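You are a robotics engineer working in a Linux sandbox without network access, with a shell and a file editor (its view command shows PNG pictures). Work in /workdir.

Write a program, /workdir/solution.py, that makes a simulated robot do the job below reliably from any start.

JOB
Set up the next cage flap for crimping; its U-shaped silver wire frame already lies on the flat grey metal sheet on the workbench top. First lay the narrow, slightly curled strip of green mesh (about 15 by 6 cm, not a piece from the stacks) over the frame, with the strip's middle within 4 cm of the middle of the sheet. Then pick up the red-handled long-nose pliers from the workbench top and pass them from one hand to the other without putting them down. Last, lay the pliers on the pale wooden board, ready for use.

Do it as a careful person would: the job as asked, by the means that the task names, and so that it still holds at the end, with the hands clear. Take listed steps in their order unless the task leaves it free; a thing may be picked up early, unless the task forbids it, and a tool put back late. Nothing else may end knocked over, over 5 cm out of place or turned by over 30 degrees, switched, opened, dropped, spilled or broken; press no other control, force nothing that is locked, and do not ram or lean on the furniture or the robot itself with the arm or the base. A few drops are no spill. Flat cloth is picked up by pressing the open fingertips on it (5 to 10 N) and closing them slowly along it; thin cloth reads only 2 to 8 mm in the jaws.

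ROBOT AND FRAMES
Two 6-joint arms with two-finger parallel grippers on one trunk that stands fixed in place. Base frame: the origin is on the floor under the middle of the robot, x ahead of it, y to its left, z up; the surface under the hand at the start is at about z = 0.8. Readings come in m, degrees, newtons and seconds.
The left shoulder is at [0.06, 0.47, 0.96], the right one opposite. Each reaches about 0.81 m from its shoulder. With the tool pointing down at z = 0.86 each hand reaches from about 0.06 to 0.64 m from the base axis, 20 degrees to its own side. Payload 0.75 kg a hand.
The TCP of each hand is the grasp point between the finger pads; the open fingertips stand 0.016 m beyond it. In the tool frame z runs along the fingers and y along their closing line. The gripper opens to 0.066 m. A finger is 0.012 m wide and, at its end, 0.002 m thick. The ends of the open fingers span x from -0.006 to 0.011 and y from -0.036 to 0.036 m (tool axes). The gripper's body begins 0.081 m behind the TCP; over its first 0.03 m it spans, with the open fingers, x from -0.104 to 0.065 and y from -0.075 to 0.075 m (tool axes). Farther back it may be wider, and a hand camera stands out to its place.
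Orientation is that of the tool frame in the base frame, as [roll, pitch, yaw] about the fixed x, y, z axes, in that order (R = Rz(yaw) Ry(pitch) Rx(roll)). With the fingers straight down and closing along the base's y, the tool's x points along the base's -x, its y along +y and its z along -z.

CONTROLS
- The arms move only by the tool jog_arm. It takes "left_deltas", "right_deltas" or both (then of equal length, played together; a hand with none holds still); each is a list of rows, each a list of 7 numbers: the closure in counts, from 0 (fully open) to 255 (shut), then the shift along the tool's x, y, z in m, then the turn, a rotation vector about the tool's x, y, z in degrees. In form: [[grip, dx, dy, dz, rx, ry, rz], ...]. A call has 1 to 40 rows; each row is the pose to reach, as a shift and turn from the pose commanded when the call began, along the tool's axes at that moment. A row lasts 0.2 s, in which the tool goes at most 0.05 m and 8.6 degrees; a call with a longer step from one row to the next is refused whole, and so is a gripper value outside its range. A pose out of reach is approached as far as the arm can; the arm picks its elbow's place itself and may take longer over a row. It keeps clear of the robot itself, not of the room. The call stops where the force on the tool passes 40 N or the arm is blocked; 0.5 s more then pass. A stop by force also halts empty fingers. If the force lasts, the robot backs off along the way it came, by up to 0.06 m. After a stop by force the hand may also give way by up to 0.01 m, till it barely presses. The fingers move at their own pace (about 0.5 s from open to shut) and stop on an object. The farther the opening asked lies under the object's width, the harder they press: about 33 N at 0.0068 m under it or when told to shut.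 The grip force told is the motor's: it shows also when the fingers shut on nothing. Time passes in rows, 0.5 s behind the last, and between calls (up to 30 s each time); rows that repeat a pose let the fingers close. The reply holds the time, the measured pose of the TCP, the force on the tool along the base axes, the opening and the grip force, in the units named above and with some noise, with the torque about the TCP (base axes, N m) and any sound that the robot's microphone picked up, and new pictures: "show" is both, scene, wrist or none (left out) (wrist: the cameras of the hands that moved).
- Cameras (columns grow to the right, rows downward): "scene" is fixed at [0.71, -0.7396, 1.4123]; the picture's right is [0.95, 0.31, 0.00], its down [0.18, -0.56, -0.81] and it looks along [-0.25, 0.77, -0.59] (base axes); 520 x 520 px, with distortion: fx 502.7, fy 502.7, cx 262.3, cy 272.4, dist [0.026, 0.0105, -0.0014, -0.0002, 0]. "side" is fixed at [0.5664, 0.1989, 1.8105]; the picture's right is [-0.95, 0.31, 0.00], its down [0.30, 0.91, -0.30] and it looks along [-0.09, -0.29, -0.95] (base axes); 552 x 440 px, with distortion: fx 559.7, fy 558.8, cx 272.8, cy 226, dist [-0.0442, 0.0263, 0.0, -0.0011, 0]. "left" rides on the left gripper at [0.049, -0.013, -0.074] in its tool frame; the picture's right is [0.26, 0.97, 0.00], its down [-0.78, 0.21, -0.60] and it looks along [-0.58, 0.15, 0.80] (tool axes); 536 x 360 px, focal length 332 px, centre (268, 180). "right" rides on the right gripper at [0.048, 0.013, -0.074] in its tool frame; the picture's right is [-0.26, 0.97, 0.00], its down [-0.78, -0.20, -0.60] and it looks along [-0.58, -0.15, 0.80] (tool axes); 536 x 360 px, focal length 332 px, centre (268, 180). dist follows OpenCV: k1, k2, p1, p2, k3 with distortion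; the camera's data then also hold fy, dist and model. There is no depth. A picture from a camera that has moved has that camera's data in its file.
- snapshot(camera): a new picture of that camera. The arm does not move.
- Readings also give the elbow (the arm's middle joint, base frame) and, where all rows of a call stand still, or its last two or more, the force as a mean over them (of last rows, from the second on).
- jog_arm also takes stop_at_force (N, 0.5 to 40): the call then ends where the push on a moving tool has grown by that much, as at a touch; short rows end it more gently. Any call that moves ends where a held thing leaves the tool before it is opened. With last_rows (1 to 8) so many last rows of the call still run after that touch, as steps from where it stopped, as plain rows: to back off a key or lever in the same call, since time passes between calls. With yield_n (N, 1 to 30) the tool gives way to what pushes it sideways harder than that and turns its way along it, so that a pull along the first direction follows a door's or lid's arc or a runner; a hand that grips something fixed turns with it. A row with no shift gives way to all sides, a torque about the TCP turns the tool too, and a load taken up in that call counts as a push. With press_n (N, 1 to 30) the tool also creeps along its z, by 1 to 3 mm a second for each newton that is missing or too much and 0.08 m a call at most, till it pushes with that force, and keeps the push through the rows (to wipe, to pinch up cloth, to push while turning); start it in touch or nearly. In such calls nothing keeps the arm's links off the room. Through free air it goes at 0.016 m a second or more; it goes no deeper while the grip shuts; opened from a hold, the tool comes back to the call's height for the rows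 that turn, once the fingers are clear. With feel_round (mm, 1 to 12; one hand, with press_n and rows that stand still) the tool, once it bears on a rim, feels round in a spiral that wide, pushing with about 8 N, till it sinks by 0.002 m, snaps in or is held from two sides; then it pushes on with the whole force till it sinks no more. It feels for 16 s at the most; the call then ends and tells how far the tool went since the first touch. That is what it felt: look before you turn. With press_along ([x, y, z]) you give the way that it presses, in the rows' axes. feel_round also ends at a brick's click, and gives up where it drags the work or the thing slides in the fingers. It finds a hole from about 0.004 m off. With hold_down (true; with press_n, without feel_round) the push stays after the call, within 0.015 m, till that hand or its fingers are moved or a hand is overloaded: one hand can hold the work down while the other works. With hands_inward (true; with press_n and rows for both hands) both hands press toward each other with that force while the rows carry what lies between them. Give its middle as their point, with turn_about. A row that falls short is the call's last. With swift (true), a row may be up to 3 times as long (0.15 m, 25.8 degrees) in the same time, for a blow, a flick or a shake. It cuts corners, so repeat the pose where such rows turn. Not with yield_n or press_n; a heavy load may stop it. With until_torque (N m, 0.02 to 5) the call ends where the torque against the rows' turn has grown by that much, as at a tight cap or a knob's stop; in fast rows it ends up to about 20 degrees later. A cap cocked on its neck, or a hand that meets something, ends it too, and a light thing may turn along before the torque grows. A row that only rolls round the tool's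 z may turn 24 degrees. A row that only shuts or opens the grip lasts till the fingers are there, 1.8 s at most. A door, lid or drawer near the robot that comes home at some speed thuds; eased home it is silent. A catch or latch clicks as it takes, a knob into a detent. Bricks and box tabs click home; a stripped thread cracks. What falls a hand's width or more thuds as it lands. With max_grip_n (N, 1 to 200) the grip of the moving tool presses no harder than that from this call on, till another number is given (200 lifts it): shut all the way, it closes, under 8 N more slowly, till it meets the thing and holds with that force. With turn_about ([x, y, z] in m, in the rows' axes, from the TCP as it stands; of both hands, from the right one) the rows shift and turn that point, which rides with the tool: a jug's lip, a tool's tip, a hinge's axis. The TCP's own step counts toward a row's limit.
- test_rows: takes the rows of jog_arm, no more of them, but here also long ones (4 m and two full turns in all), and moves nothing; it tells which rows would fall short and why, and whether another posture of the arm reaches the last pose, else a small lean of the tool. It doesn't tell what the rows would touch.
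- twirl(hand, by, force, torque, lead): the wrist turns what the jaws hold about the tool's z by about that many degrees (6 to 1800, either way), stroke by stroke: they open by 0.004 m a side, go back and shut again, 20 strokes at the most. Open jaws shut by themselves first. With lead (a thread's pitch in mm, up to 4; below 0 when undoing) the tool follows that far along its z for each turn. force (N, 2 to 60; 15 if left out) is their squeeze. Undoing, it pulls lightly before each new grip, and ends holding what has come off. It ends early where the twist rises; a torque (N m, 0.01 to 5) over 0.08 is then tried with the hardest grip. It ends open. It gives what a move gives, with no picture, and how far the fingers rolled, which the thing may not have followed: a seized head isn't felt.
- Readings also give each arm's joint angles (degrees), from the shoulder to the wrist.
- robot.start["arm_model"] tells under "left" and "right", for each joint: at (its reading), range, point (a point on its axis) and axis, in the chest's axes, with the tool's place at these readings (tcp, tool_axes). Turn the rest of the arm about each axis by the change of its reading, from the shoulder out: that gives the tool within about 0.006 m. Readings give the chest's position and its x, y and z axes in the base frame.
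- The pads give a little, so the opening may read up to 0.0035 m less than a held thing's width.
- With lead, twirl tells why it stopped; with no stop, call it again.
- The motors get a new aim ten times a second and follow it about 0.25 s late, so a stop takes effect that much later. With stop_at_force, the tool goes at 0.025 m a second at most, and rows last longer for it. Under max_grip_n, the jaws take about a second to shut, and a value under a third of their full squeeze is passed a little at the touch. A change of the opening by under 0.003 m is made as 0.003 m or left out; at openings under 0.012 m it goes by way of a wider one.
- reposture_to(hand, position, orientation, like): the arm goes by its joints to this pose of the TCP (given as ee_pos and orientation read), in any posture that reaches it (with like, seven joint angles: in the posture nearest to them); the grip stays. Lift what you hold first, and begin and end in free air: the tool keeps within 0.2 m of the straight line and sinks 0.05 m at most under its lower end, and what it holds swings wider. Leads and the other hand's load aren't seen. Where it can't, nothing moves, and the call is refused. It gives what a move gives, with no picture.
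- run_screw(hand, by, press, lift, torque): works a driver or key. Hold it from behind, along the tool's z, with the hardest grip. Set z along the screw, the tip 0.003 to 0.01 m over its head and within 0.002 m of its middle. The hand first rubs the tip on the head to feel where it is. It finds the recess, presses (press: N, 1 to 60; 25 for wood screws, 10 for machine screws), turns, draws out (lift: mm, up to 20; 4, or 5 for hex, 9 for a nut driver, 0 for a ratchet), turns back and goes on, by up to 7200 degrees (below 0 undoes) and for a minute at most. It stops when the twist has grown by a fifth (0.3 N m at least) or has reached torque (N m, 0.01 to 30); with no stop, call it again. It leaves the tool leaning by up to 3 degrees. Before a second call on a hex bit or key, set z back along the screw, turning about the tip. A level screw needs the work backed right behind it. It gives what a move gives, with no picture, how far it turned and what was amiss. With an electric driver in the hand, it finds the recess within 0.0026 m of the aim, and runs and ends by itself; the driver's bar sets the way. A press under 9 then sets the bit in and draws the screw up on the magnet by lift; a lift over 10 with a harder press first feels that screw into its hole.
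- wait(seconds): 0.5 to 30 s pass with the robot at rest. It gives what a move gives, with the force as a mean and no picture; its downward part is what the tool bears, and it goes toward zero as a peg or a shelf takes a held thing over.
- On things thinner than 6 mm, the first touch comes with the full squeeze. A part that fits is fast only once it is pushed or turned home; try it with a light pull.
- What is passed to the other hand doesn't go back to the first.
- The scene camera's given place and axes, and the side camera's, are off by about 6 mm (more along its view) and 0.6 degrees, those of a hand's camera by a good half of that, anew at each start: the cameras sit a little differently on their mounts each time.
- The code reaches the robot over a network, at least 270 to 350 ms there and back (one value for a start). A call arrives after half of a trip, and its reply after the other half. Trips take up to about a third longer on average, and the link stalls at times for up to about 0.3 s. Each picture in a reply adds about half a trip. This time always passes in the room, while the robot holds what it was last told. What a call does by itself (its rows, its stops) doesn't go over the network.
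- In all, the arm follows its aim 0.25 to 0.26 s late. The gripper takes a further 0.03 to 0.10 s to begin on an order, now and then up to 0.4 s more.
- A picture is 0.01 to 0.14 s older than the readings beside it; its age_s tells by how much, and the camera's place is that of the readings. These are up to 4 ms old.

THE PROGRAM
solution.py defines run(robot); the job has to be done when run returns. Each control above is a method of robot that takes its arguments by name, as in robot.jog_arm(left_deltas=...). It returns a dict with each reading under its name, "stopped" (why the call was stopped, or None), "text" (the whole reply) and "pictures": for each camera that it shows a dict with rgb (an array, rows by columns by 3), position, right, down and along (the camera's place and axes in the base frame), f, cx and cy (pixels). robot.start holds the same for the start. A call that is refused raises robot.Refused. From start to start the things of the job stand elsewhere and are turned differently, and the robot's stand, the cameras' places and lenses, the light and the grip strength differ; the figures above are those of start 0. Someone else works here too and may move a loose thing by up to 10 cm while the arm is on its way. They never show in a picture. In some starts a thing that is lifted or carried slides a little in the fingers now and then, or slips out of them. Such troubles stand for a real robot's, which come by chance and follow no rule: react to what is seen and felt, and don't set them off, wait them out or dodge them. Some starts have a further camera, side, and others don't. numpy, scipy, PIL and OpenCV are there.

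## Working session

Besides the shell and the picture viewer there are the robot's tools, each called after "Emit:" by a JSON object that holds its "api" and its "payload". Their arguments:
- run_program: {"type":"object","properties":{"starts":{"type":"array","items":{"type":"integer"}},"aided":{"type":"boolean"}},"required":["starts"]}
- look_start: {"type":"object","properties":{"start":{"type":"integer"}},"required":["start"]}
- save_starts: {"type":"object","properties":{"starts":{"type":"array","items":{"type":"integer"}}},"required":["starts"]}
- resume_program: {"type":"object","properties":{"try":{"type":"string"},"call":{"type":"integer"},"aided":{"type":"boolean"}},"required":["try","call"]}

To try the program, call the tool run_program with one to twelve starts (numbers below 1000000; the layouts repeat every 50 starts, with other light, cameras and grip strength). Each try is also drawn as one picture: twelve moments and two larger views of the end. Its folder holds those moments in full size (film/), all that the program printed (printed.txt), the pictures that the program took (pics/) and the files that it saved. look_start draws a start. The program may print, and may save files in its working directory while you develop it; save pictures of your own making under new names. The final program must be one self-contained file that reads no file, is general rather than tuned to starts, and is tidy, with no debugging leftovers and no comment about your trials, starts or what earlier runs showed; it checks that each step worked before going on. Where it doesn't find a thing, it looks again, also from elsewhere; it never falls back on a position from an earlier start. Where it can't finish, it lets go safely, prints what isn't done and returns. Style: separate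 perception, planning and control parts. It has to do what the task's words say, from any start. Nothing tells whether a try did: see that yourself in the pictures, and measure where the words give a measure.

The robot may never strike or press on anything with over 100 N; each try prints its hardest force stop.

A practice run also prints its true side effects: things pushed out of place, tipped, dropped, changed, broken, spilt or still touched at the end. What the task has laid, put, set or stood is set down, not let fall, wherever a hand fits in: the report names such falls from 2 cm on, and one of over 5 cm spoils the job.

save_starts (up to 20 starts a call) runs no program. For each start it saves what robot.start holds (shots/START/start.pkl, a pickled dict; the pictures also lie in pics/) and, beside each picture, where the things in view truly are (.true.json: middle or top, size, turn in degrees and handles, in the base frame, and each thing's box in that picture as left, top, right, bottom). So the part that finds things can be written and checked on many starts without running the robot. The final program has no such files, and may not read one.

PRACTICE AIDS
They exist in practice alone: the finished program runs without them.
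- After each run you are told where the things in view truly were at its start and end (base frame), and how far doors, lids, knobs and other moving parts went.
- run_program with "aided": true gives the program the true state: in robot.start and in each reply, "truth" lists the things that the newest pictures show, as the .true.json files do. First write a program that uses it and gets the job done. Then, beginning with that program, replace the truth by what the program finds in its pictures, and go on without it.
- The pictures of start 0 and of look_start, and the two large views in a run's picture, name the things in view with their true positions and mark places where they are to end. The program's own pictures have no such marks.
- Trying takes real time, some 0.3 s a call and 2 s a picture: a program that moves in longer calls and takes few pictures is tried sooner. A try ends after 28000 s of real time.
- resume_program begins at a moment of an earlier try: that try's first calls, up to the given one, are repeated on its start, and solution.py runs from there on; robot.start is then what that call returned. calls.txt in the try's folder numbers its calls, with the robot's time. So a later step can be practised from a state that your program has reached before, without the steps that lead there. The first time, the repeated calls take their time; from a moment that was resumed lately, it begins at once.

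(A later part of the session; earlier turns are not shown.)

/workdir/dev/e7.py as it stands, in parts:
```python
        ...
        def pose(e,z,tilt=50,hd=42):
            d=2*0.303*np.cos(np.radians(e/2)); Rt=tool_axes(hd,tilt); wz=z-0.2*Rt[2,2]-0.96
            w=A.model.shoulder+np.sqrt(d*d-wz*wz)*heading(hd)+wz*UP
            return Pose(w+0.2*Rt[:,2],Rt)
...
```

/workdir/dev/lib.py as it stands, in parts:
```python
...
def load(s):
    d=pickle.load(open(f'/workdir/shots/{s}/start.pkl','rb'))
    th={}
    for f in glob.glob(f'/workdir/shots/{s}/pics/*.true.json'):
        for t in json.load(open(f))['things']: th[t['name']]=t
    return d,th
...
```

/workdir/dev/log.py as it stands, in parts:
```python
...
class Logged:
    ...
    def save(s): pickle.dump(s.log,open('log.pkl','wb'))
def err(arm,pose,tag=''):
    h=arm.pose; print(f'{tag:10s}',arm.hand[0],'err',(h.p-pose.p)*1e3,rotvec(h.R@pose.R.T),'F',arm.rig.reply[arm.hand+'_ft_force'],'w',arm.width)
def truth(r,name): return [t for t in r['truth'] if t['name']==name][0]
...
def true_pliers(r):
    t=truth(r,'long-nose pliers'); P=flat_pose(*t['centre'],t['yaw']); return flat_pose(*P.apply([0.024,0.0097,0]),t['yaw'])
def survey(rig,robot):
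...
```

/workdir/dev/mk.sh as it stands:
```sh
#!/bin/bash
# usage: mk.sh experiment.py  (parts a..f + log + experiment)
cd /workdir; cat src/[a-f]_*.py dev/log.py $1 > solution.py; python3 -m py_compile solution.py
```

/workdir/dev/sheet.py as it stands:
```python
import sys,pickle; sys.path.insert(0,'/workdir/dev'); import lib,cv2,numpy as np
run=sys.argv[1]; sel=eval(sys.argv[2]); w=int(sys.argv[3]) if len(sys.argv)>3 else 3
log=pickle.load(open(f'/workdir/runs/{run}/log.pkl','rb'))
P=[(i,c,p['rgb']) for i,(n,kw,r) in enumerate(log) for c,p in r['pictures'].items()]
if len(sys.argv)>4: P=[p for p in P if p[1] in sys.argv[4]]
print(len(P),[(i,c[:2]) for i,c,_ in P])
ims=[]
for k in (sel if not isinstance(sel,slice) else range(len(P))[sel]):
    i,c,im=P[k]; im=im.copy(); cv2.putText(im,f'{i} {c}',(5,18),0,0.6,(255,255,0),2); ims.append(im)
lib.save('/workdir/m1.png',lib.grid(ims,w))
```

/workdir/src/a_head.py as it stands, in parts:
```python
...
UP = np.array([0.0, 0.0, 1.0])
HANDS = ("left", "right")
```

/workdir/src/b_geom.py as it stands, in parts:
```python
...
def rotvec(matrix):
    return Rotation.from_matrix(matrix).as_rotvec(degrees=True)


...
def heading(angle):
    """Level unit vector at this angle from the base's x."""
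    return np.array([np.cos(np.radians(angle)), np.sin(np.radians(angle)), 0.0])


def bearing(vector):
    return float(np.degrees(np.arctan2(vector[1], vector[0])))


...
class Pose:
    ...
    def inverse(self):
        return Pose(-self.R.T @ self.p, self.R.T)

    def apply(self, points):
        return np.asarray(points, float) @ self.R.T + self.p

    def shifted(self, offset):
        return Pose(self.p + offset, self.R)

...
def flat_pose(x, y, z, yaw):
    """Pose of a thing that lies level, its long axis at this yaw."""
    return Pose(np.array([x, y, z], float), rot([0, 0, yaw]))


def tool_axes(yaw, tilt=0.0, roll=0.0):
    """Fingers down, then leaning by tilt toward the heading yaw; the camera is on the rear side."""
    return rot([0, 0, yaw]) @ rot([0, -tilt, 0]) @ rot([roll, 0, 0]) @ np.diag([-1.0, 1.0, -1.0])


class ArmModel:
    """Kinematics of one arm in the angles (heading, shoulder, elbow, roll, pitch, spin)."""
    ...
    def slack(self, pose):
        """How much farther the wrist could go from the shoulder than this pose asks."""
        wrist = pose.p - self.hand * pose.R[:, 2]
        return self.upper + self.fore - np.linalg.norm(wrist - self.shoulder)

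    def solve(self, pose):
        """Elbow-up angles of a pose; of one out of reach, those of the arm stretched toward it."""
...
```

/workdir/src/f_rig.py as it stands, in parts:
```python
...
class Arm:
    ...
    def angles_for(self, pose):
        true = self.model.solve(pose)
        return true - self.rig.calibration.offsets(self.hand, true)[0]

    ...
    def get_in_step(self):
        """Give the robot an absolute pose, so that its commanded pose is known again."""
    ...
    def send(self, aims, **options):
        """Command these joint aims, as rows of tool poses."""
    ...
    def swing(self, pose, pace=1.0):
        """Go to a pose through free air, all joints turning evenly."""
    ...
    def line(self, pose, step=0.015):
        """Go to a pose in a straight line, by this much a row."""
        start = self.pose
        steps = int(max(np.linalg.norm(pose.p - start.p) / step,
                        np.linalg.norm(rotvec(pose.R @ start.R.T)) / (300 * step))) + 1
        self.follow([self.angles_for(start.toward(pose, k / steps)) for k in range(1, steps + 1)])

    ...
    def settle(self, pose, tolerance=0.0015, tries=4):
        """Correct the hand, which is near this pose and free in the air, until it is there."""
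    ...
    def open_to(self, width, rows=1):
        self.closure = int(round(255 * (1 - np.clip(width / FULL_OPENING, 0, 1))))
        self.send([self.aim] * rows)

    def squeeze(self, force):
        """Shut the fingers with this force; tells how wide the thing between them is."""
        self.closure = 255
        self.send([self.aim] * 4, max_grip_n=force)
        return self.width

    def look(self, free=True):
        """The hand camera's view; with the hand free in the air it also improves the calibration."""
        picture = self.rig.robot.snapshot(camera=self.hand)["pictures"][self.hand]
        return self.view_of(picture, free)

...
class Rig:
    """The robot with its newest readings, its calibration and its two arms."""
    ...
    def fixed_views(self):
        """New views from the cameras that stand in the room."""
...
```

```bash
cd /workdir; cat >> dev/log.py <<'E'
def site(P,u,toward_nose,tilt,depth=0.006):
    Rt=tool_axes(0 if toward_nose else 180,tilt)
    corner=Rt@np.array([0.010,0,0.016])
    pad=Rt@np.array([0.005,0,0.011])
    return P@Pose(np.array([u-pad[0],0,-depth-corner[2]]),Rt)
def tpl(rig):
    r=rig.robot.snapshot(camera='side'); t=[t for t in r.get('truth',[]) if t['name']=='long-nose pliers']
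    return r,(t[0] if t else None)
E
cat > dev/e9.py <<'E'
def run(robot):
    robot=Logged(robot); rig=Rig(robot)
    try:
        L,R=rig.arms['left'],rig.arms['right']
        survey(rig,robot); G=R
        P=true_pliers(robot.start)
        nose_out=abs(P.yaw)<90
        G.swing(site(P,-0.06,nose_out,45).shifted(0.08*UP))
        for u in (-0.092,-0.08,-0.065,-0.05,-0.04,-0.03,-0.02,-0.01):
            g=site(P,u,nose_out,45)
            A=g.shifted(0.03*UP); G.swing(A); G.settle(A)
            G.line(g,0.005); w=G.squeeze(13); P0=true_pliers(tpl(rig)[0]); uu=(P0.inverse()@G.pose).apply([0.005,0,0.011])
            U=g.shifted(0.05*UP); G.line(U,0.01); t1=tpl(rig)[1]; G.send([G.aim]*15); t2=tpl(rig)[1]
            print(u,'at',uu*1e3,'w',w,G.width,'F',rig.reply['right_finger_force'],t1['centre'][2],t1['tilt'],t2['centre'][2],t2['tilt'],'tcp z %.3f'%G.pose.p[2]); G.look(False)
            G.line(g,0.005); G.open_to(0.066,2); G.line(g.shifted(0.04*UP)); P=true_pliers(tpl(rig)[0])
    finally:
        robot.save()
E
dev/mk.sh dev/e9.py
```

```text
(no output)
```

Emit:
{"api": "run_program", "payload": {"starts": [21,16], "aided": true}}

```text
start 21: the program crashed; ended at 127 s after 73 calls; force stops 0; side effects: none; picture: runs/013_start21/film.png
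truly, at the start (base frame, m): curled fifteen by six centimetre mesh panel middle [0.37, 0.043, 0.807], turned 94.0 degrees; zinc sheet middle [0.41, -0.18, 0.801], turned -90.0 degrees; long-nose pliers middle [0.537, -0.015, 0.807], turned 25.0 degrees; cage base board middle [0.38, 0.2, 0.807], turned 0.0 degrees; wire frame middle [0.451, -0.159, 0.803], turned -90.0 degrees; long-nose pliers handle middle [0.508, -0.002, 0.807], turned to 0.0 degrees (shut 0.0, open 30.0); finished mesh flap middle [0.596, 0.352, 0.829], turned 138.0 degrees; finished mesh flap middle [0.597, 0.344, 0.822], turned 138.0 degrees; finished mesh flap middle [0.602, 0.354, 0.836], turned 139.0 degrees; finished mesh flap middle [0.601, 0.346, 0.825], turned 137.0 degrees; finished mesh flap middle [0.597, 0.356, 0.832], turned 134.0 degrees; finished mesh flap middle [0.59, 0.35, 0.815], turned 135.0 degrees; finished mesh flap middle [0.594, 0.344, 0.812], turned 136.0 degrees; finished mesh flap middle [0.592, 0.346, 0.808], turned 137.0 degrees; finished mesh flap middle [0.591, 0.361, 0.819], turned 131.0 degrees; finished mesh flap middle [0.591, 0.348, 0.802], turned 131.0 degrees
truly, at the end (base frame, m): curled fifteen by six centimetre mesh panel middle [0.37, 0.043, 0.807], turned 94.0 degrees; zinc sheet middle [0.41, -0.18, 0.801], turned -90.0 degrees; long-nose pliers middle [0.533, -0.019, 0.807], turned 22.0 degrees; cage base board middle [0.38, 0.2, 0.807], turned 0.0 degrees; long-nose pliers handle middle [0.505, -0.005, 0.807], turned to -0.0 degrees (shut 0.0, open 30.0); wire frame middle [0.451, -0.159, 0.803], turned -90.0 degrees; spike stand middle [0.726, 0.183, 0.867], turned -90.0 degrees; mesh square middle [0.741, 0.183, 0.848], turned -90.0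 degrees; mesh square middle [0.742, 0.184, 0.844], turned -90.0 degrees; mesh square middle [0.742, 0.184, 0.842], turned -90.0 degrees; mesh square middle [0.742, 0.183, 0.846], turned -90.0 degrees; mesh square middle [0.742, 0.183, 0.838], turned -91.0 degrees; mesh square middle [0.743, 0.182, 0.836], turned -91.0 degrees; mesh square middle [0.743, 0.184, 0.84], turned -90.0 degrees; mesh square middle [0.742, 0.183, 0.825], turned -90.0 degrees; mesh square middle [0.742, 0.183, 0.826], turned -90.0 degrees
truly, parts that move: long-nose pliers handle turns from 0 (shut) to 30 (open) degrees: 0 at the start, 0 to 0 on the way, -0 at the end; row of wire ends turns from 0 (shut) to 100 (open) degrees: -0 at the start, -0 to -0 on the way, -0 at the end
-0.092 at [-92.7  -1.    2.3] w 0.0517 0.0517 F 12.5 0.829 22 0.831 23 tcp z 0.867
-0.08 at [-81.  -1.   1.] w 0.0519 0.0519 F 12.2 0.85 0 0.853 0 tcp z 0.866
-0.065 at [-65.8  -1.6  -0.3] w 0.051 0.0503 F 12.3 0.833 25 0.835 26 tcp z 0.865
   ! 73 jog_arm ['stopped in row 5 (right hand): the held thing left the tool; the commanded pose is now the measured one']
Traceback (most recent call last):
  File "solution.py", line 606, in run
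    U=g.shifted(0.05*UP); G.line(U,0.01); t1=tpl(rig)[1]; G.send([G.aim]*15); t2=tpl(rig)[1]
                          ~~~~~~^^^^^^^^
  File "solution.py", line 493, in line
    self.follow([self.angles_for(start.toward(pose, k / steps)) for k in range(1, steps + 1)])
    ~~~~~~~~~~~^^^^^^^^^^^^^^^^^^^^^^^^^^^^^^^^^^^^^^^^^^^^^^^^^^^^^^^^^^^^^^^^^^^^^^^^^^^^^^^
  File "solution.py", line 476, in follow
    self.send(aims)
    ~~~~~~~~~^^^^^^
  File "solution.py", line 464, in send
    raise Trouble(f"the {self.hand} hand was stopped: {reply['stopped']}")
<run_path>.Trouble: the right hand was stopped: stopped in row 5 (right hand): the held thing left the tool; the commanded pose is now the measured one

start 16: the program crashed; ended at 68 s after 34 calls; force stops 0; side effects: none; picture: runs/013_start16/film.png
truly, at the start (base frame, m): curled fifteen by six centimetre mesh panel middle [0.382, -0.028, 0.807], turned 145.0 degrees; zinc sheet middle [0.46, -0.23, 0.801], turned -90.0 degrees; long-nose pliers middle [0.571, -0.008, 0.807], turned -135.0 degrees; cage base board middle [0.43, 0.15, 0.807], turned 0.0 degrees; wire frame middle [0.501, -0.209, 0.803], turned -90.0 degrees; long-nose pliers handle middle [0.603, -0.009, 0.807], turned to 0.0 degrees (shut 0.0, open 30.0)
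truly, at the end (base frame, m): curled fifteen by six centimetre mesh panel middle [0.382, -0.028, 0.807], turned 145.0 degrees; zinc sheet middle [0.46, -0.23, 0.801], turned -90.0 degrees; long-nose pliers middle [0.583, -0.014, 0.807], turned -142.0 degrees; cage base board middle [0.43, 0.15, 0.807], turned 0.0 degrees; long-nose pliers handle middle [0.614, -0.019, 0.807], turned to -0.0 degrees (shut 0.0, open 30.0); spike stand middle [0.776, 0.133, 0.867], turned -90.0 degrees; mesh square middle [0.791, 0.133, 0.848], turned -90.0 degrees; mesh square middle [0.792, 0.133, 0.844], turned -90.0 degrees; mesh square middle [0.792, 0.133, 0.846], turned -90.0 degrees; mesh square middle [0.792, 0.133, 0.842], turned -90.0 degrees; mesh square middle [0.792, 0.133, 0.838], turned -91.0 degrees; mesh square middle [0.793, 0.132, 0.836], turned -91.0 degrees; mesh square middle [0.793, 0.133, 0.84], turned -90.0 degrees; mesh square middle [0.792, 0.134, 0.834], turned -93.0 degrees; mesh square middle [0.793, 0.133, 0.83], turned -91.0 degrees; mesh square middle [0.793, 0.133, 0.832], turned -91.0 degrees
truly, parts that move: long-nose pliers handle turns from 0 (shut) to 30 (open) degrees: 0 at the start, 0 to 0 on the way, -0 at the end
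   ! 26 jog_arm ['right hand out of reach, approached as far as the arm can: row 5 (row 5: joint 2 at its end (1 is at the shoulder); short by 0.009 m and 0.0 degrees)']
   ! 31 jog_arm ['right hand out of reach, approached as far as the arm can: row 3 (row 3: joint 2 at its end (1 is at the shoulder); short by 0.009 m and 1.0 degrees)']
   ! 34 jog_arm ['stopped in row 8 (right hand): the held thing left the tool; the commanded pose is now the measured one']
Traceback (most recent call last):
  File "solution.py", line 606, in run
    U=g.shifted(0.05*UP); G.line(U,0.01); t1=tpl(rig)[1]; G.send([G.aim]*15); t2=tpl(rig)[1]
                          ~~~~~~^^^^^^^^
  File "solution.py", line 493, in line
    self.follow([self.angles_for(start.toward(pose, k / steps)) for k in range(1, steps + 1)])
    ~~~~~~~~~~~^^^^^^^^^^^^^^^^^^^^^^^^^^^^^^^^^^^^^^^^^^^^^^^^^^^^^^^^^^^^^^^^^^^^^^^^^^^^^^^
  File "solution.py", line 476, in follow
    self.send(aims)
    ~~~~~~~~~^^^^^^
  File "solution.py", line 464, in send
    raise Trouble(f"the {self.hand} hand was stopped: {reply['stopped']}")
<run_path>.Trouble: the right hand was stopped: stopped in row 8 (right hand): the held thing left the tool; the commanded pose is now the measured one
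```

```bash
cd /workdir; python3 - <<'E'
exec(open('dev/off.py').read())
for s in (0,1,5):
    d,th=lib.load(s)
    for h in HANDS:
        M=ArmModel(d,h); print(s,h,M.shoulder*1e3,M.low,M.high,np.array([M.upper,M.fore,M.hand])*1e3)
print(d['arm_model']['left'])
E
cat > dev/e9.py <<'E'
def run(robot):
    robot=Logged(robot); rig=Rig(robot)
    try:
        L,R=rig.arms['left'],rig.arms['right']
        survey(rig,robot); G=R
        P=true_pliers(robot.start); P00=P
        nose_out=abs(P.yaw)<90
        G.swing(site(P,-0.04,nose_out,45).shifted(0.08*UP))
        tests=[(-0.086,0),(-0.075,0),(-0.075,1),(-0.06,1),(-0.045,1),(-0.035,1),(-0.02,0),(-0.01,0),(0.0,0),(0.012,0),(-0.035,0)]
        if not nose_out: tests=[(-0.045,1),(-0.035,1),(-0.045,-1),(-0.02,0),(-0.01,0),(-0.005,0),(0.012,0),(-0.028,0),(-0.04,0)]
        for u,sd in tests:
            v=np.interp(-u,[0.025,0.06,0.085],[0.0115,0.019,0.021]); sl=np.degrees(np.arctan(0.21 if u>-0.062 else 0.08))
            g=site(P@flat_pose(u,sd*v,0,-sd*sl),0,nose_out,45,0.007)
            try:
                if sd: G.open_to(0.026)
                A=g.shifted(0.03*UP); G.swing(A); G.settle(A)
                G.line(g.shifted(-0.002*UP),0.005); w=G.squeeze(18); P0=true_pliers(tpl(rig)[0]); uu=(P0.inverse()@G.pose).apply([0.005,0,0.011])
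                U=g.shifted(0.045*UP); G.line(U,0.01); t1=tpl(rig)[1]; G.send([G.aim]*15); t2=tpl(rig)[1]
                print(u,sd,'at',uu*1e3,'w',w,G.width,'F',rig.reply['right_finger_force'],t1['centre'][2],t1['tilt'],t2['centre'][2],t2['tilt'],'tcp z %.3f'%G.pose.p[2]); G.look(False)
                G.line(g,0.005)
            except Trouble as t: print(u,sd,'w',w,'LOST'); G.get_in_step()
            G.open_to(0.026 if sd else 0.066,2); G.line(g.shifted(0.04*UP)); G.open_to(0.066); P=true_pliers(tpl(rig)[0])
    finally:
        robot.save()
E
dev/mk.sh dev/e9.py
```

```text
0 left [ 60.2 470.1 960.1] [-175.  -182.8   -9.2 -175.  -105.  -175.1] [175.   -8.8 166.8 175.  126.  174.9] [305.9 299.9 199.7]
0 right [  60.  -469.9  960.1] [-175.  -182.8   -9.2 -175.  -105.  -174.9] [175.   -8.8 166.8 175.  126.  175.1] [305.8 300.  199.7]
1 left [ 60.1 470.1 960. ] [-175.  -182.8   -9.2 -175.  -105.  -175.1] [175.   -8.8 166.8 175.  126.  174.9] [305.8 300.  199.7]
1 right [  59.9 -469.9  960. ] [-175.  -182.8   -9.2 -175.  -105.  -174.9] [175.   -8.8 166.8 175.  126.  175.1] [305.8 300.  199.7]
5 left [ 60.3 470.  959.9] [-175.  -182.8   -9.2 -175.  -105.  -175. ] [175.   -8.8 166.8 175.  126.  175. ] [305.8 300.  199.7]
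5 right [  60.1 -470.   959.9] [-175.  -182.8   -9.2 -175.  -105.1 -175. ] [175.   -8.8 166.8 175.  125.9 175. ] [305.9 300.  199.7]
{'at': [61.0, 22.35, 0.0, 53.52, -0.03, 104.94, 60.95], 'range': [[-175.0, 175.0], [-104.0, 70.0], [0.0, 0.0], [2.0, 178.0], [-175.0, 175.0], [-105.0, 126.0], [-175.0, 175.0]], 'point': [[0.06, 0.47, -0.048], [0.06, 0.47, 0.0], [0.06, 0.47, 0.0], [0.142, 0.3221, 0.2548], [0.236, 0.1524, 0.3037], [0.283, 0.0676, 0.3281], [0.2823, 0.0689, 0.2233]], 'axis': [[0.0, 0.0, -1.0], [0.8747, 0.4847, 0.0], [0.0, 0.0, 0.0], [0.8747, 0.4847, 0.0], [-0.4701, 0.8482, -0.2442], [0.8746, 0.4848, 0.0005], [0.0063, -0.0125, 0.9999]], 'slides': [False, False, False, False, False, False, False], 'tcp': [0.2818, 0.0701, 0.1284], 'tool_axes': [[-1.0, 0.0, 0.0056], [0.0001, 0.9999, 0.0125], [-0.0056, 0.0125, -0.9999]]}
```

Emit:
{"api": "run_program", "payload": {"starts": [21,16], "aided": true}}

```text
start 21: the program ran to its end; ended at 308 s after 196 calls; force stops 0; side effects: none; picture: runs/014_start21/film.png
truly, at the start (base frame, m): curled fifteen by six centimetre mesh panel middle [0.37, 0.043, 0.807], turned 94.0 degrees; zinc sheet middle [0.41, -0.18, 0.801], turned -90.0 degrees; long-nose pliers middle [0.537, -0.015, 0.807], turned 25.0 degrees; cage base board middle [0.38, 0.2, 0.807], turned 0.0 degrees; wire frame middle [0.451, -0.159, 0.803], turned -90.0 degrees; long-nose pliers handle middle [0.508, -0.002, 0.807], turned to 0.0 degrees (shut 0.0, open 30.0); finished mesh flap middle [0.596, 0.352, 0.829], turned 138.0 degrees; finished mesh flap middle [0.597, 0.344, 0.822], turned 138.0 degrees; finished mesh flap middle [0.602, 0.354, 0.836], turned 139.0 degrees; finished mesh flap middle [0.601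, 0.346, 0.825], turned 137.0 degrees; finished mesh flap middle [0.597, 0.356, 0.832], turned 134.0 degrees; finished mesh flap middle [0.59, 0.35, 0.815], turned 135.0 degrees; finished mesh flap middle [0.594, 0.344, 0.812], turned 136.0 degrees; finished mesh flap middle [0.592, 0.346, 0.808], turned 137.0 degrees; finished mesh flap middle [0.591, 0.361, 0.819], turned 131.0 degrees; finished mesh flap middle [0.591, 0.348, 0.802], turned 131.0 degrees
truly, at the end (base frame, m): curled fifteen by six centimetre mesh panel middle [0.37, 0.043, 0.807], turned 94.0 degrees; zinc sheet middle [0.41, -0.18, 0.801], turned -90.0 degrees; long-nose pliers middle [0.511, -0.033, 0.807], turned 29.0 degrees; cage base board middle [0.38, 0.2, 0.807], turned 0.0 degrees; long-nose pliers handle middle [0.482, -0.023, 0.807], turned to 0.0 degrees (shut 0.0, open 30.0); wire frame middle [0.451, -0.159, 0.803], turned -90.0 degrees; spike stand middle [0.726, 0.183, 0.867], turned -90.0 degrees; mesh square middle [0.741, 0.183, 0.848], turned -90.0 degrees; mesh square middle [0.742, 0.184, 0.844], turned -90.0 degrees; mesh square middle [0.742, 0.184, 0.842], turned -90.0 degrees; mesh square middle [0.742, 0.183, 0.838], turned -91.0 degrees; mesh square middle [0.742, 0.183, 0.846], turned -90.0 degrees; mesh square middle [0.743, 0.182, 0.836], turned -91.0 degrees; mesh square middle [0.743, 0.184, 0.84], turned -90.0 degrees; mesh square middle [0.742, 0.183, 0.825], turned -90.0 degrees; mesh square middle [0.742, 0.183, 0.826], turned -90.0 degrees
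truly, parts that move: long-nose pliers handle turns from 0 (shut) to 30 (open) degrees: 0 at the start, 0 to 0.5 on the way, 0 at the end; row of wire ends turns from 0 (shut) to 100 (open) degrees: -0 at the start, -0 to -0 on the way, -0 at the end
-0.086 0 at [-88.3   0.   -1.1] w 0.0518 0.0518 F 15.5 0.828 21 0.829 23 tcp z 0.863
-0.075 0 at [-73.5   1.1   0.1] w 0.0517 0.0517 F 15.1 0.852 0 0.856 1 tcp z 0.867
-0.075 1 at [-73.1  20.1  -1.4] w 0.0109 0.0109 F 15.3 0.849 0 0.852 0 tcp z 0.862
-0.06 1 at [-59.9  18.3  -0.7] w 0.011 0.011 F 16.2 0.847 0 0.849 1 tcp z 0.859
-0.045 1 at [-43.2  14.6  -1. ] w 0.0106 0.0106 F 16.2 0.846 0 0.849 1 tcp z 0.859
-0.035 1 at [-33.7  12.9  -0.8] w 0.0107 0.0107 F 16.3 0.846 1 0.849 0 tcp z 0.860
   ! 132 jog_arm ['stopped in row 4 (right hand): the held thing left the tool; the commanded pose is now the measured one']
-0.02 0 w 0.0224 LOST
-0.01 0 at [-10.8   0.6  -0.7] w 0.0206 0.0168 F 16.3 0.843 30 0.846 32 tcp z 0.865
0.0 0 at [ 1.8  0.4 -0.3] w 0.0148 0.0147 F 15.7 0.833 23 0.835 25 tcp z 0.861
0.012 0 at [13.7  1.1 -0.5] w 0.015 0.015 F 15.9 0.832 23 0.834 24 tcp z 0.860
   ! 191 jog_arm ['stopped in row 4 (right hand): the held thing left the tool; the commanded pose is now the measured one']
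-0.035 0 w 0.0379 LOST

start 16: the program ran to its end; ended at 250 s after 159 calls; force stops 0; side effects: none; picture: runs/014_start16/film.png
truly, at the start (base frame, m): curled fifteen by six centimetre mesh panel middle [0.382, -0.028, 0.807], turned 145.0 degrees; zinc sheet middle [0.46, -0.23, 0.801], turned -90.0 degrees; long-nose pliers middle [0.571, -0.008, 0.807], turned -135.0 degrees; cage base board middle [0.43, 0.15, 0.807], turned 0.0 degrees; wire frame middle [0.501, -0.209, 0.803], turned -90.0 degrees; long-nose pliers handle middle [0.603, -0.009, 0.807], turned to 0.0 degrees (shut 0.0, open 30.0)
truly, at the end (base frame, m): curled fifteen by six centimetre mesh panel middle [0.382, -0.028, 0.807], turned 145.0 degrees; zinc sheet middle [0.46, -0.23, 0.801], turned -90.0 degrees; long-nose pliers middle [0.603, 0.038, 0.807], turned -133.0 degrees; cage base board middle [0.43, 0.15, 0.807], turned 0.0 degrees; long-nose pliers handle middle [0.635, 0.038, 0.807], turned to -0.0 degrees (shut 0.0, open 30.0); row of wire tips middle [0.79, 0.091, 0.834], turned to -0.0 degrees (shut 0.0, open 120.0); row of wire tips middle [0.791, 0.09, 0.837], turned to -0.0 degrees (shut 0.0, open 120.0); row of wire tips middle [0.791, 0.091, 0.82], turned to -0.0 degrees (shut 0.0, open 120.0); row of wire tips middle [0.792, 0.09, 0.836], turned to -0.0 degrees (shut 0.0, open 120.0); row of wire tips middle [0.792, 0.09, 0.83], turned to -0.0 degrees (shut 0.0, open 120.0); row of wire tips middle [0.792, 0.091, 0.832], turned to -0.0 degrees (shut 0.0, open 120.0); row of wire tips middle [0.791, 0.091, 0.841], turned to -0.0 degrees (shut 0.0, open 120.0); row of wire ends middle [0.79, 0.095, 0.834], turned to -0.0 degrees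 (shut 0.0, open 100.0); row of wire tips middle [0.791, 0.091, 0.843], turned to -0.0 degrees (shut 0.0, open 120.0); row of wire tips middle [0.792, 0.09, 0.824], turned to -0.0 degrees (shut 0.0, open 120.0); row of wire tips middle [0.792, 0.091, 0.826], turned to -0.0 degrees (shut 0.0, open 120.0)
truly, parts that move: long-nose pliers handle turns from 0 (shut) to 30 (open) degrees: 0 at the start, 0 to 0.7 on the way, -0 at the end; row of wire tips turns from 0 (shut) to 120 (open) degrees: -0 at the start, -0 to -0 on the way, -0 at the end; row of wire tips turns from 0 (shut) to 120 (open) degrees: -0 at the start, -0 to -0 on the way, -0 at the end; row of wire tips turns from 0 (shut) to 120 (open) degrees: -0 at the start, -0 to -0 on the way, -0 at the end; row of wire tips turns from 0 (shut) to 120 (open) degrees: -0 at the start, -0 to -0 on the way, -0 at the end; row of wire tips turns from 0 (shut) to 120 (open) degrees: -0 at the start, -0 to -0 on the way, -0 at the end; row of wire tips turns from 0 (shut) to 120 (open) degrees: -0 at the start, -0 to -0 on the way, -0 at the end; row of wire tips turns from 0 (shut) to 120 (open) degrees: -0 at the start, -0 to -0 on the way, -0 at the end
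-0.045 1 at [-43.3  16.8   1.2] w 0.0104 0.0104 F 17.1 0.84 1 0.843 1 tcp z 0.855
-0.035 1 at [-35.   13.5   0.3] w 0.0108 0.0108 F 16.3 0.846 1 0.849 1 tcp z 0.860
-0.045 -1 at [-44.5 -12.8   1.2] w 0.0108 0.0104 F 15.4 0.843 1 0.846 1 tcp z 0.857
-0.02 0 at [5.1 1.8 1.8] w 0.0148 0.0148 F 17.8 0.833 24 0.835 25 tcp z 0.864
-0.01 0 at [3.7 0.5 1.2] w 0.0148 0.0148 F 17.2 0.83 20 0.832 22 tcp z 0.859
-0.005 0 at [1.3 2.4 0.9] w 0.0148 0.0144 F 14.0 0.828 19 0.83 21 tcp z 0.856
0.012 0 at [12.3  1.3  1.7] w 0.0148 0.0148 F 17.7 0.835 25 0.837 26 tcp z 0.866
   ! 142 jog_arm ['stopped in row 5 (right hand): the held thing left the tool; the commanded pose is now the measured one']
-0.028 0 w 0.0356 LOST
   ! 148 jog_arm ['right hand out of reach, approached as far as the arm can: row 5 (row 5: joint 2 at its end (1 is at the shoulder); short by 0.009 m and 1.0 degrees)']
   ! 149 jog_arm ['right hand out of reach, approached as far as the arm can: row 1 (row 1: joint 2 at its end (1 is at the shoulder); short by 0.01 m and 1.0 degrees)']
   ! 153 jog_arm ['right hand out of reach, approached as far as the arm can: row 4 (row 4: joint 2 at its end (1 is at the shoulder); short by 0.018 m and 2.0 degrees)']
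   ! 154 jog_arm ['stopped in row 3 (right hand): the held thing left the tool; the commanded pose is now the measured one']
-0.04 0 w 0.0356 LOST
   ! 157 jog_arm ['right hand out of reach, approached as far as the arm can: row 3 (row 3: joint 2 at its end (1 is at the shoulder); short by 0.02 m and 4.0 degrees)']
```

```bash
cd /workdir; cat > dev/e10.py <<'E'
def hsite(P,u,toward_nose,tilt,depth):
    v=np.interp(-u,[0.025,0.06,0.085],[0.0115,0.019,0.021]); sl=np.degrees(np.arctan(0.21 if u>-0.062 else 0.06))
    return site(P@flat_pose(u,-v,0,sl),0,toward_nose,tilt,depth)
def tp(rig,tag):
    r,k=tpl(rig); print(tag,k and (k['centre'],k['yaw'],k.get('tilt')),rig.reply['left_width'],rig.reply['right_width'],rig.reply['left_finger_force'],rig.reply['right_finger_force']); return r
def run(robot):
    robot=Logged(robot); rig=Rig(robot)
    try:
        L,R=rig.arms['left'],rig.arms['right']
        survey(rig,robot)
        P=true_pliers(robot.start)
        nose_out=abs(P.yaw)<90; G,T=R,L; sg=1
        T.swing(Pose(np.array([0.25,0.33*sg,1.05]),tool_axes(0,0)))
        uG,uT=(-0.087,-0.042) if nose_out else (-0.042,-0.087)
        tg=45 if nose_out else 50
        g=hsite(P,uG,nose_out,tg,0.007); hold=P.inverse()@g
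        hd=bearing(g.R[:,2]); V=Pose(g.p-0.07*heading(hd)+0.12*UP,tool_axes(hd,15)); G.swing(V); G.look(); G.open_to(0.026)
        for dz in(0.08,0.03):
            A=g.shifted(dz*UP); G.swing(A); G.settle(A); G.look()
        G.line(g.shifted(-0.002*UP),0.005); err(G,g,'down'); G.look(False)
        print('w',G.squeeze(200)); G.look(False); tp(rig,'gripped')
        U=g.shifted(0.05*UP); G.line(U,0.01); err(G,U,'up'); G.look(False); tp(rig,'up')
        hd=90*sg
        Q=flat_pose(0.47,0.04*sg*(1 if nose_out else -1),0.86,hd if nose_out else hd+180)
        A=Q@hold; G.line(A,0.015); G.settle(A); err(G,A,'meet'); G.look(False); Q=true_pliers(tp(rig,'meet'))
        t=hsite(Q,uT,not nose_out,50,0.007); hold2=Q.inverse()@t; hd=bearing(t.R[:,2])
        V=Pose(t.p-0.15*heading(hd)+0.08*UP,tool_axes(hd,20)); T.swing(V); T.look(); T.open_to(0.026)
        for back,dz in((0.07,0.03),(0.03,0.005)):
            A=t.shifted(-back*t.R[:,2]+dz*UP); T.swing(A); T.settle(A); err(T,A,'near'); T.look()
        for tilt in (50,45,40,35,30,25,20,10):
            k=hsite(Q,uT,not nose_out,tilt,0.007); st=T.model.pose(T.aim).inverse()@T.model.pose(T.angles_for(k))
            print(tilt,robot._r.test_rows(left_deltas=[[100,*st.p.tolist(),*rotvec(st.R).tolist()]])['text'][:250])
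        T.line(t,0.005); T.settle(t); err(T,t,'take'); T.look(False); tp(rig,'before'); rig.fixed_views()
        print('w',T.squeeze(200)); T.look(False); tp(rig,'both')
        G.open_to(0.026,2); tp(rig,'opened'); A=G.pose.shifted(-0.06*G.pose.R[:,2]+0.02*UP); G.line(A,0.01); G.look(False); T.look(False); tp(rig,'passed')
        G.swing(Pose(np.array([0.25,-0.36*sg,1.05]),tool_axes(0,0)))
        b=truth(robot.start,'cage base board')
        B=flat_pose(*b['centre'][:2],0.822,-150+(180 if nose_out else 0)); B=B.shifted(0.024*B.R[:,0])
        A=(B@hold2); print('slack',T.model.slack(A),T.model.solve(A))
        U=A.shifted(0.04*UP); T.line(U,0.015); T.settle(U); T.look(False); tp(rig,'over')
        T.line(A.shifted(-0.003*UP),0.005); err(T,A,'lay'); tp(rig,'laid'); T.open_to(0.026,2); T.line(A.shifted(0.06*UP),0.01); T.look(); tp(rig,'end'); rig.fixed_views()
    finally:
        robot.save()
E
dev/mk.sh dev/e10.py
```

```text
(no output)
```

Emit:
{"api": "run_program", "payload": {"starts": [21,16], "aided": true}}

```text
start 21: the program ran to its end; ended at 133 s after 98 calls; force stops 0; side effects: none; picture: runs/015_start21/film.png
truly, at the start (base frame, m): curled fifteen by six centimetre mesh panel middle [0.37, 0.043, 0.807], turned 94.0 degrees; zinc sheet middle [0.41, -0.18, 0.801], turned -90.0 degrees; long-nose pliers middle [0.537, -0.015, 0.807], turned 25.0 degrees; cage base board middle [0.38, 0.2, 0.807], turned 0.0 degrees; wire frame middle [0.451, -0.159, 0.803], turned -90.0 degrees; long-nose pliers handle middle [0.508, -0.002, 0.807], turned to 0.0 degrees (shut 0.0, open 30.0); finished mesh flap middle [0.596, 0.352, 0.829], turned 138.0 degrees; finished mesh flap middle [0.597, 0.344, 0.822], turned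 138.0 degrees; finished mesh flap middle [0.602, 0.354, 0.836], turned 139.0 degrees; finished mesh flap middle [0.601, 0.346, 0.825], turned 137.0 degrees; finished mesh flap middle [0.597, 0.356, 0.832], turned 134.0 degrees; finished mesh flap middle [0.59, 0.35, 0.815], turned 135.0 degrees; finished mesh flap middle [0.594, 0.344, 0.812], turned 136.0 degrees; finished mesh flap middle [0.592, 0.346, 0.808], turned 137.0 degrees; finished mesh flap middle [0.591, 0.361, 0.819], turned 131.0 degrees; finished mesh flap middle [0.591, 0.348, 0.802], turned 131.0 degrees
truly, at the end (base frame, m): curled fifteen by six centimetre mesh panel middle [0.37, 0.043, 0.807], turned 94.0 degrees; zinc sheet middle [0.41, -0.18, 0.801], turned -90.0 degrees; long-nose pliers middle [0.391, 0.198, 0.822], turned 34.0 degrees; cage base board middle [0.379, 0.201, 0.807], turned 0.0 degrees; long-nose pliers handle middle [0.36, 0.206, 0.822], turned to 1.1 degrees (shut 0.0, open 30.0); wire frame middle [0.451, -0.159, 0.803], turned -90.0 degrees; finished mesh flap middle [0.594, 0.344, 0.812], turned 136.0 degrees; finished mesh flap middle [0.597, 0.344, 0.822], turned 138.0 degrees; finished mesh flap middle [0.59, 0.35, 0.815], turned 135.0 degrees; finished mesh flap middle [0.592, 0.346, 0.808], turned 137.0 degrees; finished mesh flap middle [0.601, 0.346, 0.825], turned 137.0 degrees; finished mesh flap middle [0.591, 0.348, 0.802], turned 131.0 degrees; finished mesh flap middle [0.596, 0.352, 0.829], turned 138.0 degrees; finished mesh flap middle [0.593, 0.349, 0.805], turned 133.0 degrees; finished mesh flap middle [0.597, 0.356, 0.832], turned 134.0 degrees; finished mesh flap middle [0.602, 0.354, 0.836], turned 139.0 degrees
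truly, parts that move: long-nose pliers handle turns from 0 (shut) to 30 (open) degrees: 0 at the start, 0 to 1.4 on the way, 1.1 at the end; row of wire ends turns from 0 (shut) to 100 (open) degrees: -0 at the start, -0 to -0 on the way, -0 at the end; row of wire tips turns from 0 (shut) to 120 (open) degrees: -0 at the start, -0 to -0 on the way, -0 at the end; row of wire tips turns from 0 (shut) to 120 (open) degrees: -0 at the start, -0 to -0 on the way, -0 at the end; row of wire tips turns from 0 (shut) to 120 (open) degrees: -0 at the start, -0 to -0 on the way, -0 at the end; row of wire tips turns from 0 (shut) to 120 (open) degrees: -0 at the start, -0 to -0 on the way, -0 at the end
down       r err [ 1.4 -0.2  0.5] [ 0.2 -0.2 -0.3] F [-2.3, -2.3, 9.2] w 0.0261
w 0.0104
gripped ([0.539, -0.017, 0.807], 28.0, 0) 0.066 0.0104 0.1 32.9
up         r err [-1.2 -3.4 -8.9] [-0.4  0.6 -0.6] F [1.7, -1.7, -10.7] w 0.0104
up ([0.536, -0.02, 0.847], 27.0, 0) 0.066 0.0104 0.1 33.3
meet       r err [ 0.6  0.2 -0.9] [-0.   0.2  0. ] F [17.7, 11.5, -7.9] w 0.0104
meet ([0.484, 0.007, 0.857], 93.0, 1) 0.066 0.0104 0.2 32.9
near       l err [ 0.3 -1.3  1.6] [-0.2 -0.3  0.1] F [2.5, -1.2, -6.9] w 0.026
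near       l err [-0.2 -0.2 -1.3] [ 0.6 -0.   0. ] F [16.1, -10.7, -7.2] w 0.026
50 every row is in reach
45 every row is in reach
40 every row is in reach
35 every row is in reach
30 every row is in reach
25 every row is in reach
20 every row is in reach
10 every row is in reach
take       l err [-0.1 -0.   0.5] [-0.3  0.3  0.1] F [-15.3, 13.3, 3.6] w 0.026
before ([0.485, 0.006, 0.858], 92.0, 3) 0.026 0.0104 0.1 32.9
w 0.0103
both ([0.488, 0.004, 0.858], 91.0, 5) 0.0103 0.0103 32.7 33.3
opened ([0.491, 0.006, 0.858], 90.0, 5) 0.0101 0.0264 33.2 0.2
passed ([0.491, 0.006, 0.858], 90.0, 5) 0.0101 0.0264 33.4 0.1
slack 0.1373166385424564 [-23.4 -39.1  78.7 -44.9  80.6 134.8]
over ([0.395, 0.191, 0.861], 28.0, 9) 0.0102 0.0264 32.7 0.1
lay        l err [ 2.2 -1.4  1.4] [-0.3 -0.1  0.4] F [-1.8, 1.2, 9.0] w 0.0101
laid ([0.396, 0.191, 0.823], 27.0, 3) 0.0101 0.0264 32.3 0.0
end ([0.391, 0.198, 0.822], 34.0, 0) 0.0261 0.0264 0.1 0.1

start 16: the program ran to its end; ended at 127 s after 91 calls; force stops 0; side effects: none; picture: runs/015_start16/film.png
truly, at the start (base frame, m): curled fifteen by six centimetre mesh panel middle [0.382, -0.028, 0.807], turned 145.0 degrees; zinc sheet middle [0.46, -0.23, 0.801], turned -90.0 degrees; long-nose pliers middle [0.571, -0.008, 0.807], turned -135.0 degrees; cage base board middle [0.43, 0.15, 0.807], turned 0.0 degrees; wire frame middle [0.501, -0.209, 0.803], turned -90.0 degrees; long-nose pliers handle middle [0.603, -0.009, 0.807], turned to 0.0 degrees (shut 0.0, open 30.0)
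truly, at the end (base frame, m): curled fifteen by six centimetre mesh panel middle [0.382, -0.028, 0.807], turned 145.0 degrees; zinc sheet middle [0.46, -0.23, 0.801], turned -90.0 degrees; long-nose pliers middle [0.425, 0.156, 0.822], turned -145.0 degrees; cage base board middle [0.43, 0.15, 0.807], turned 0.0 degrees; long-nose pliers handle middle [0.456, 0.147, 0.822], turned to 2.2 degrees (shut 0.0, open 30.0); finished mesh flap middle [0.644, 0.293, 0.812], turned 136.0 degrees; finished mesh flap middle [0.648, 0.294, 0.822], turned 138.0 degrees; finished mesh flap middle [0.64, 0.299, 0.815], turned 135.0 degrees; finished mesh flap middle [0.642, 0.295, 0.808], turned 137.0 degrees; finished mesh flap middle [0.651, 0.296, 0.825], turned 137.0 degrees; finished mesh flap middle [0.647, 0.302, 0.829], turned 138.0 degrees; finished mesh flap middle [0.641, 0.298, 0.802], turned 131.0 degrees; finished mesh flap middle [0.647, 0.306, 0.832], turned 134.0 degrees; finished mesh flap middle [0.652, 0.304, 0.836], turned 139.0 degrees; finished mesh flap middle [0.643, 0.299, 0.805], turned 133.0 degrees; finished mesh flap middle [0.641, 0.311, 0.819], turned 131.0 degrees
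truly, parts that move: long-nose pliers handle turns from 0 (shut) to 30 (open) degrees: 0 at the start, 0 to 2.6 on the way, 2.2 at the end; row of wire tips turns from 0 (shut) to 120 (open) degrees: -0 at the start, -0 to -0 on the way, -0 at the end; row of wire tips turns from 0 (shut) to 120 (open) degrees: -0 at the start, -0 to -0 on the way, -0 at the end; row of wire tips turns from 0 (shut) to 120 (open) degrees: -0 at the start, -0 to -0 on the way, -0 at the end; row of wire tips turns from 0 (shut) to 120 (open) degrees: -0 at the start, -0 to -0 on the way, -0 at the end; row of wire tips turns from 0 (shut) to 120 (open) degrees: -0 at the start, -0 to -0 on the way, -0 at the end; row of wire tips turns from 0 (shut) to 120 (open) degrees: -0 at the start, -0 to -0 on the way, -0 at the end; row of wire tips turns from 0 (shut) to 120 (open) degrees: -0 at the start, -0 to -0 on the way, -0 at the end
down       r err [-0.1  1.1  0.8] [-0.2 -0.1  0.2] F [-13.5, -9.6, 7.2] w 0.0259
w 0.0104
gripped ([0.569, -0.005, 0.807], -138.0, 0) 0.0659 0.0104 0.1 20.8
up         r err [-2.  -2.  -6.1] [-0.8  0.6  0.1] F [-0.6, 0.0, -10.1] w 0.0104
up ([0.565, -0.009, 0.851], -138.0, 2) 0.0659 0.0104 0.1 20.5
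meet       r err [0.2 0.4 1.1] [ 0.1 -0.2 -0. ] F [-8.0, -7.0, 3.1] w 0.0104
meet ([0.455, -0.014, 0.86], -93.0, 1) 0.0659 0.0104 0.1 20.8
near       l err [ 0.   0.4 -0.9] [ 0.3  0.2 -0.2] F [-4.0, 3.2, -6.6] w 0.0259
near       l err [-0.3 -0.6 -0.8] [0.1 0.1 0.1] F [-15.0, 9.6, 2.5] w 0.0259
50 every row is in reach
45 every row is in reach
40 every row is in reach
35 every row is in reach
30 every row is in reach
25 every row is in reach
20 every row is in reach
10 every row is in reach
take       l err [ 1.  -0.7 -0.4] [0.1 0.1 0.2] F [-13.2, 10.5, 3.9] w 0.0259
before ([0.455, -0.013, 0.859], -93.0, 0) 0.0259 0.0104 0.1 21.3
w 0.0108
both ([0.455, -0.012, 0.859], -92.0, 0) 0.0108 0.0104 21.0 21.1
opened ([0.457, -0.012, 0.843], -89.0, 16) 0.0104 0.0256 21.1 0.1
passed ([0.457, -0.012, 0.843], -89.0, 16) 0.0104 0.0256 21.0 0.0
slack 0.029745800988336346 [-18.5 -18.   36.1 -38.5 104.4 129.4]
over ([0.426, 0.16, 0.846], -146.0, 16) 0.0104 0.0256 21.3 0.2
lay        l err [ 0.7 -0.5  2.6] [-0.3 -0.3 -0.1] F [-21.7, 8.5, 7.5] w 0.0104
laid ([0.425, 0.156, 0.822], -145.0, 1) 0.0104 0.0256 21.3 0.0
end ([0.425, 0.156, 0.822], -145.0, 0) 0.0263 0.0256 0.1 0.1
```

```bash
cd /workdir; python3 dev/sheet.py 015_start21 'slice(13,None)' 4 'left right'
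```

```text
28 [(0, 'ri'), (0, 'le'), (3, 'ri'), (6, 'le'), (8, 'le'), (10, 'le'), (12, 'le'), (14, 'le'), (18, 'ri'), (20, 'ri'), (22, 'ri'), (24, 'ri'), (27, 'ri'), (34, 'ri'), (36, 'ri'), (38, 'ri'), (40, 'ri'), (43, 'ri'), (48, 'ri'), (51, 'le'), (58, 'le'), (62, 'le'), (64, 'le'), (69, 'le'), (74, 'ri'), (75, 'le'), (81, 'le'), (87, 'le')]
```

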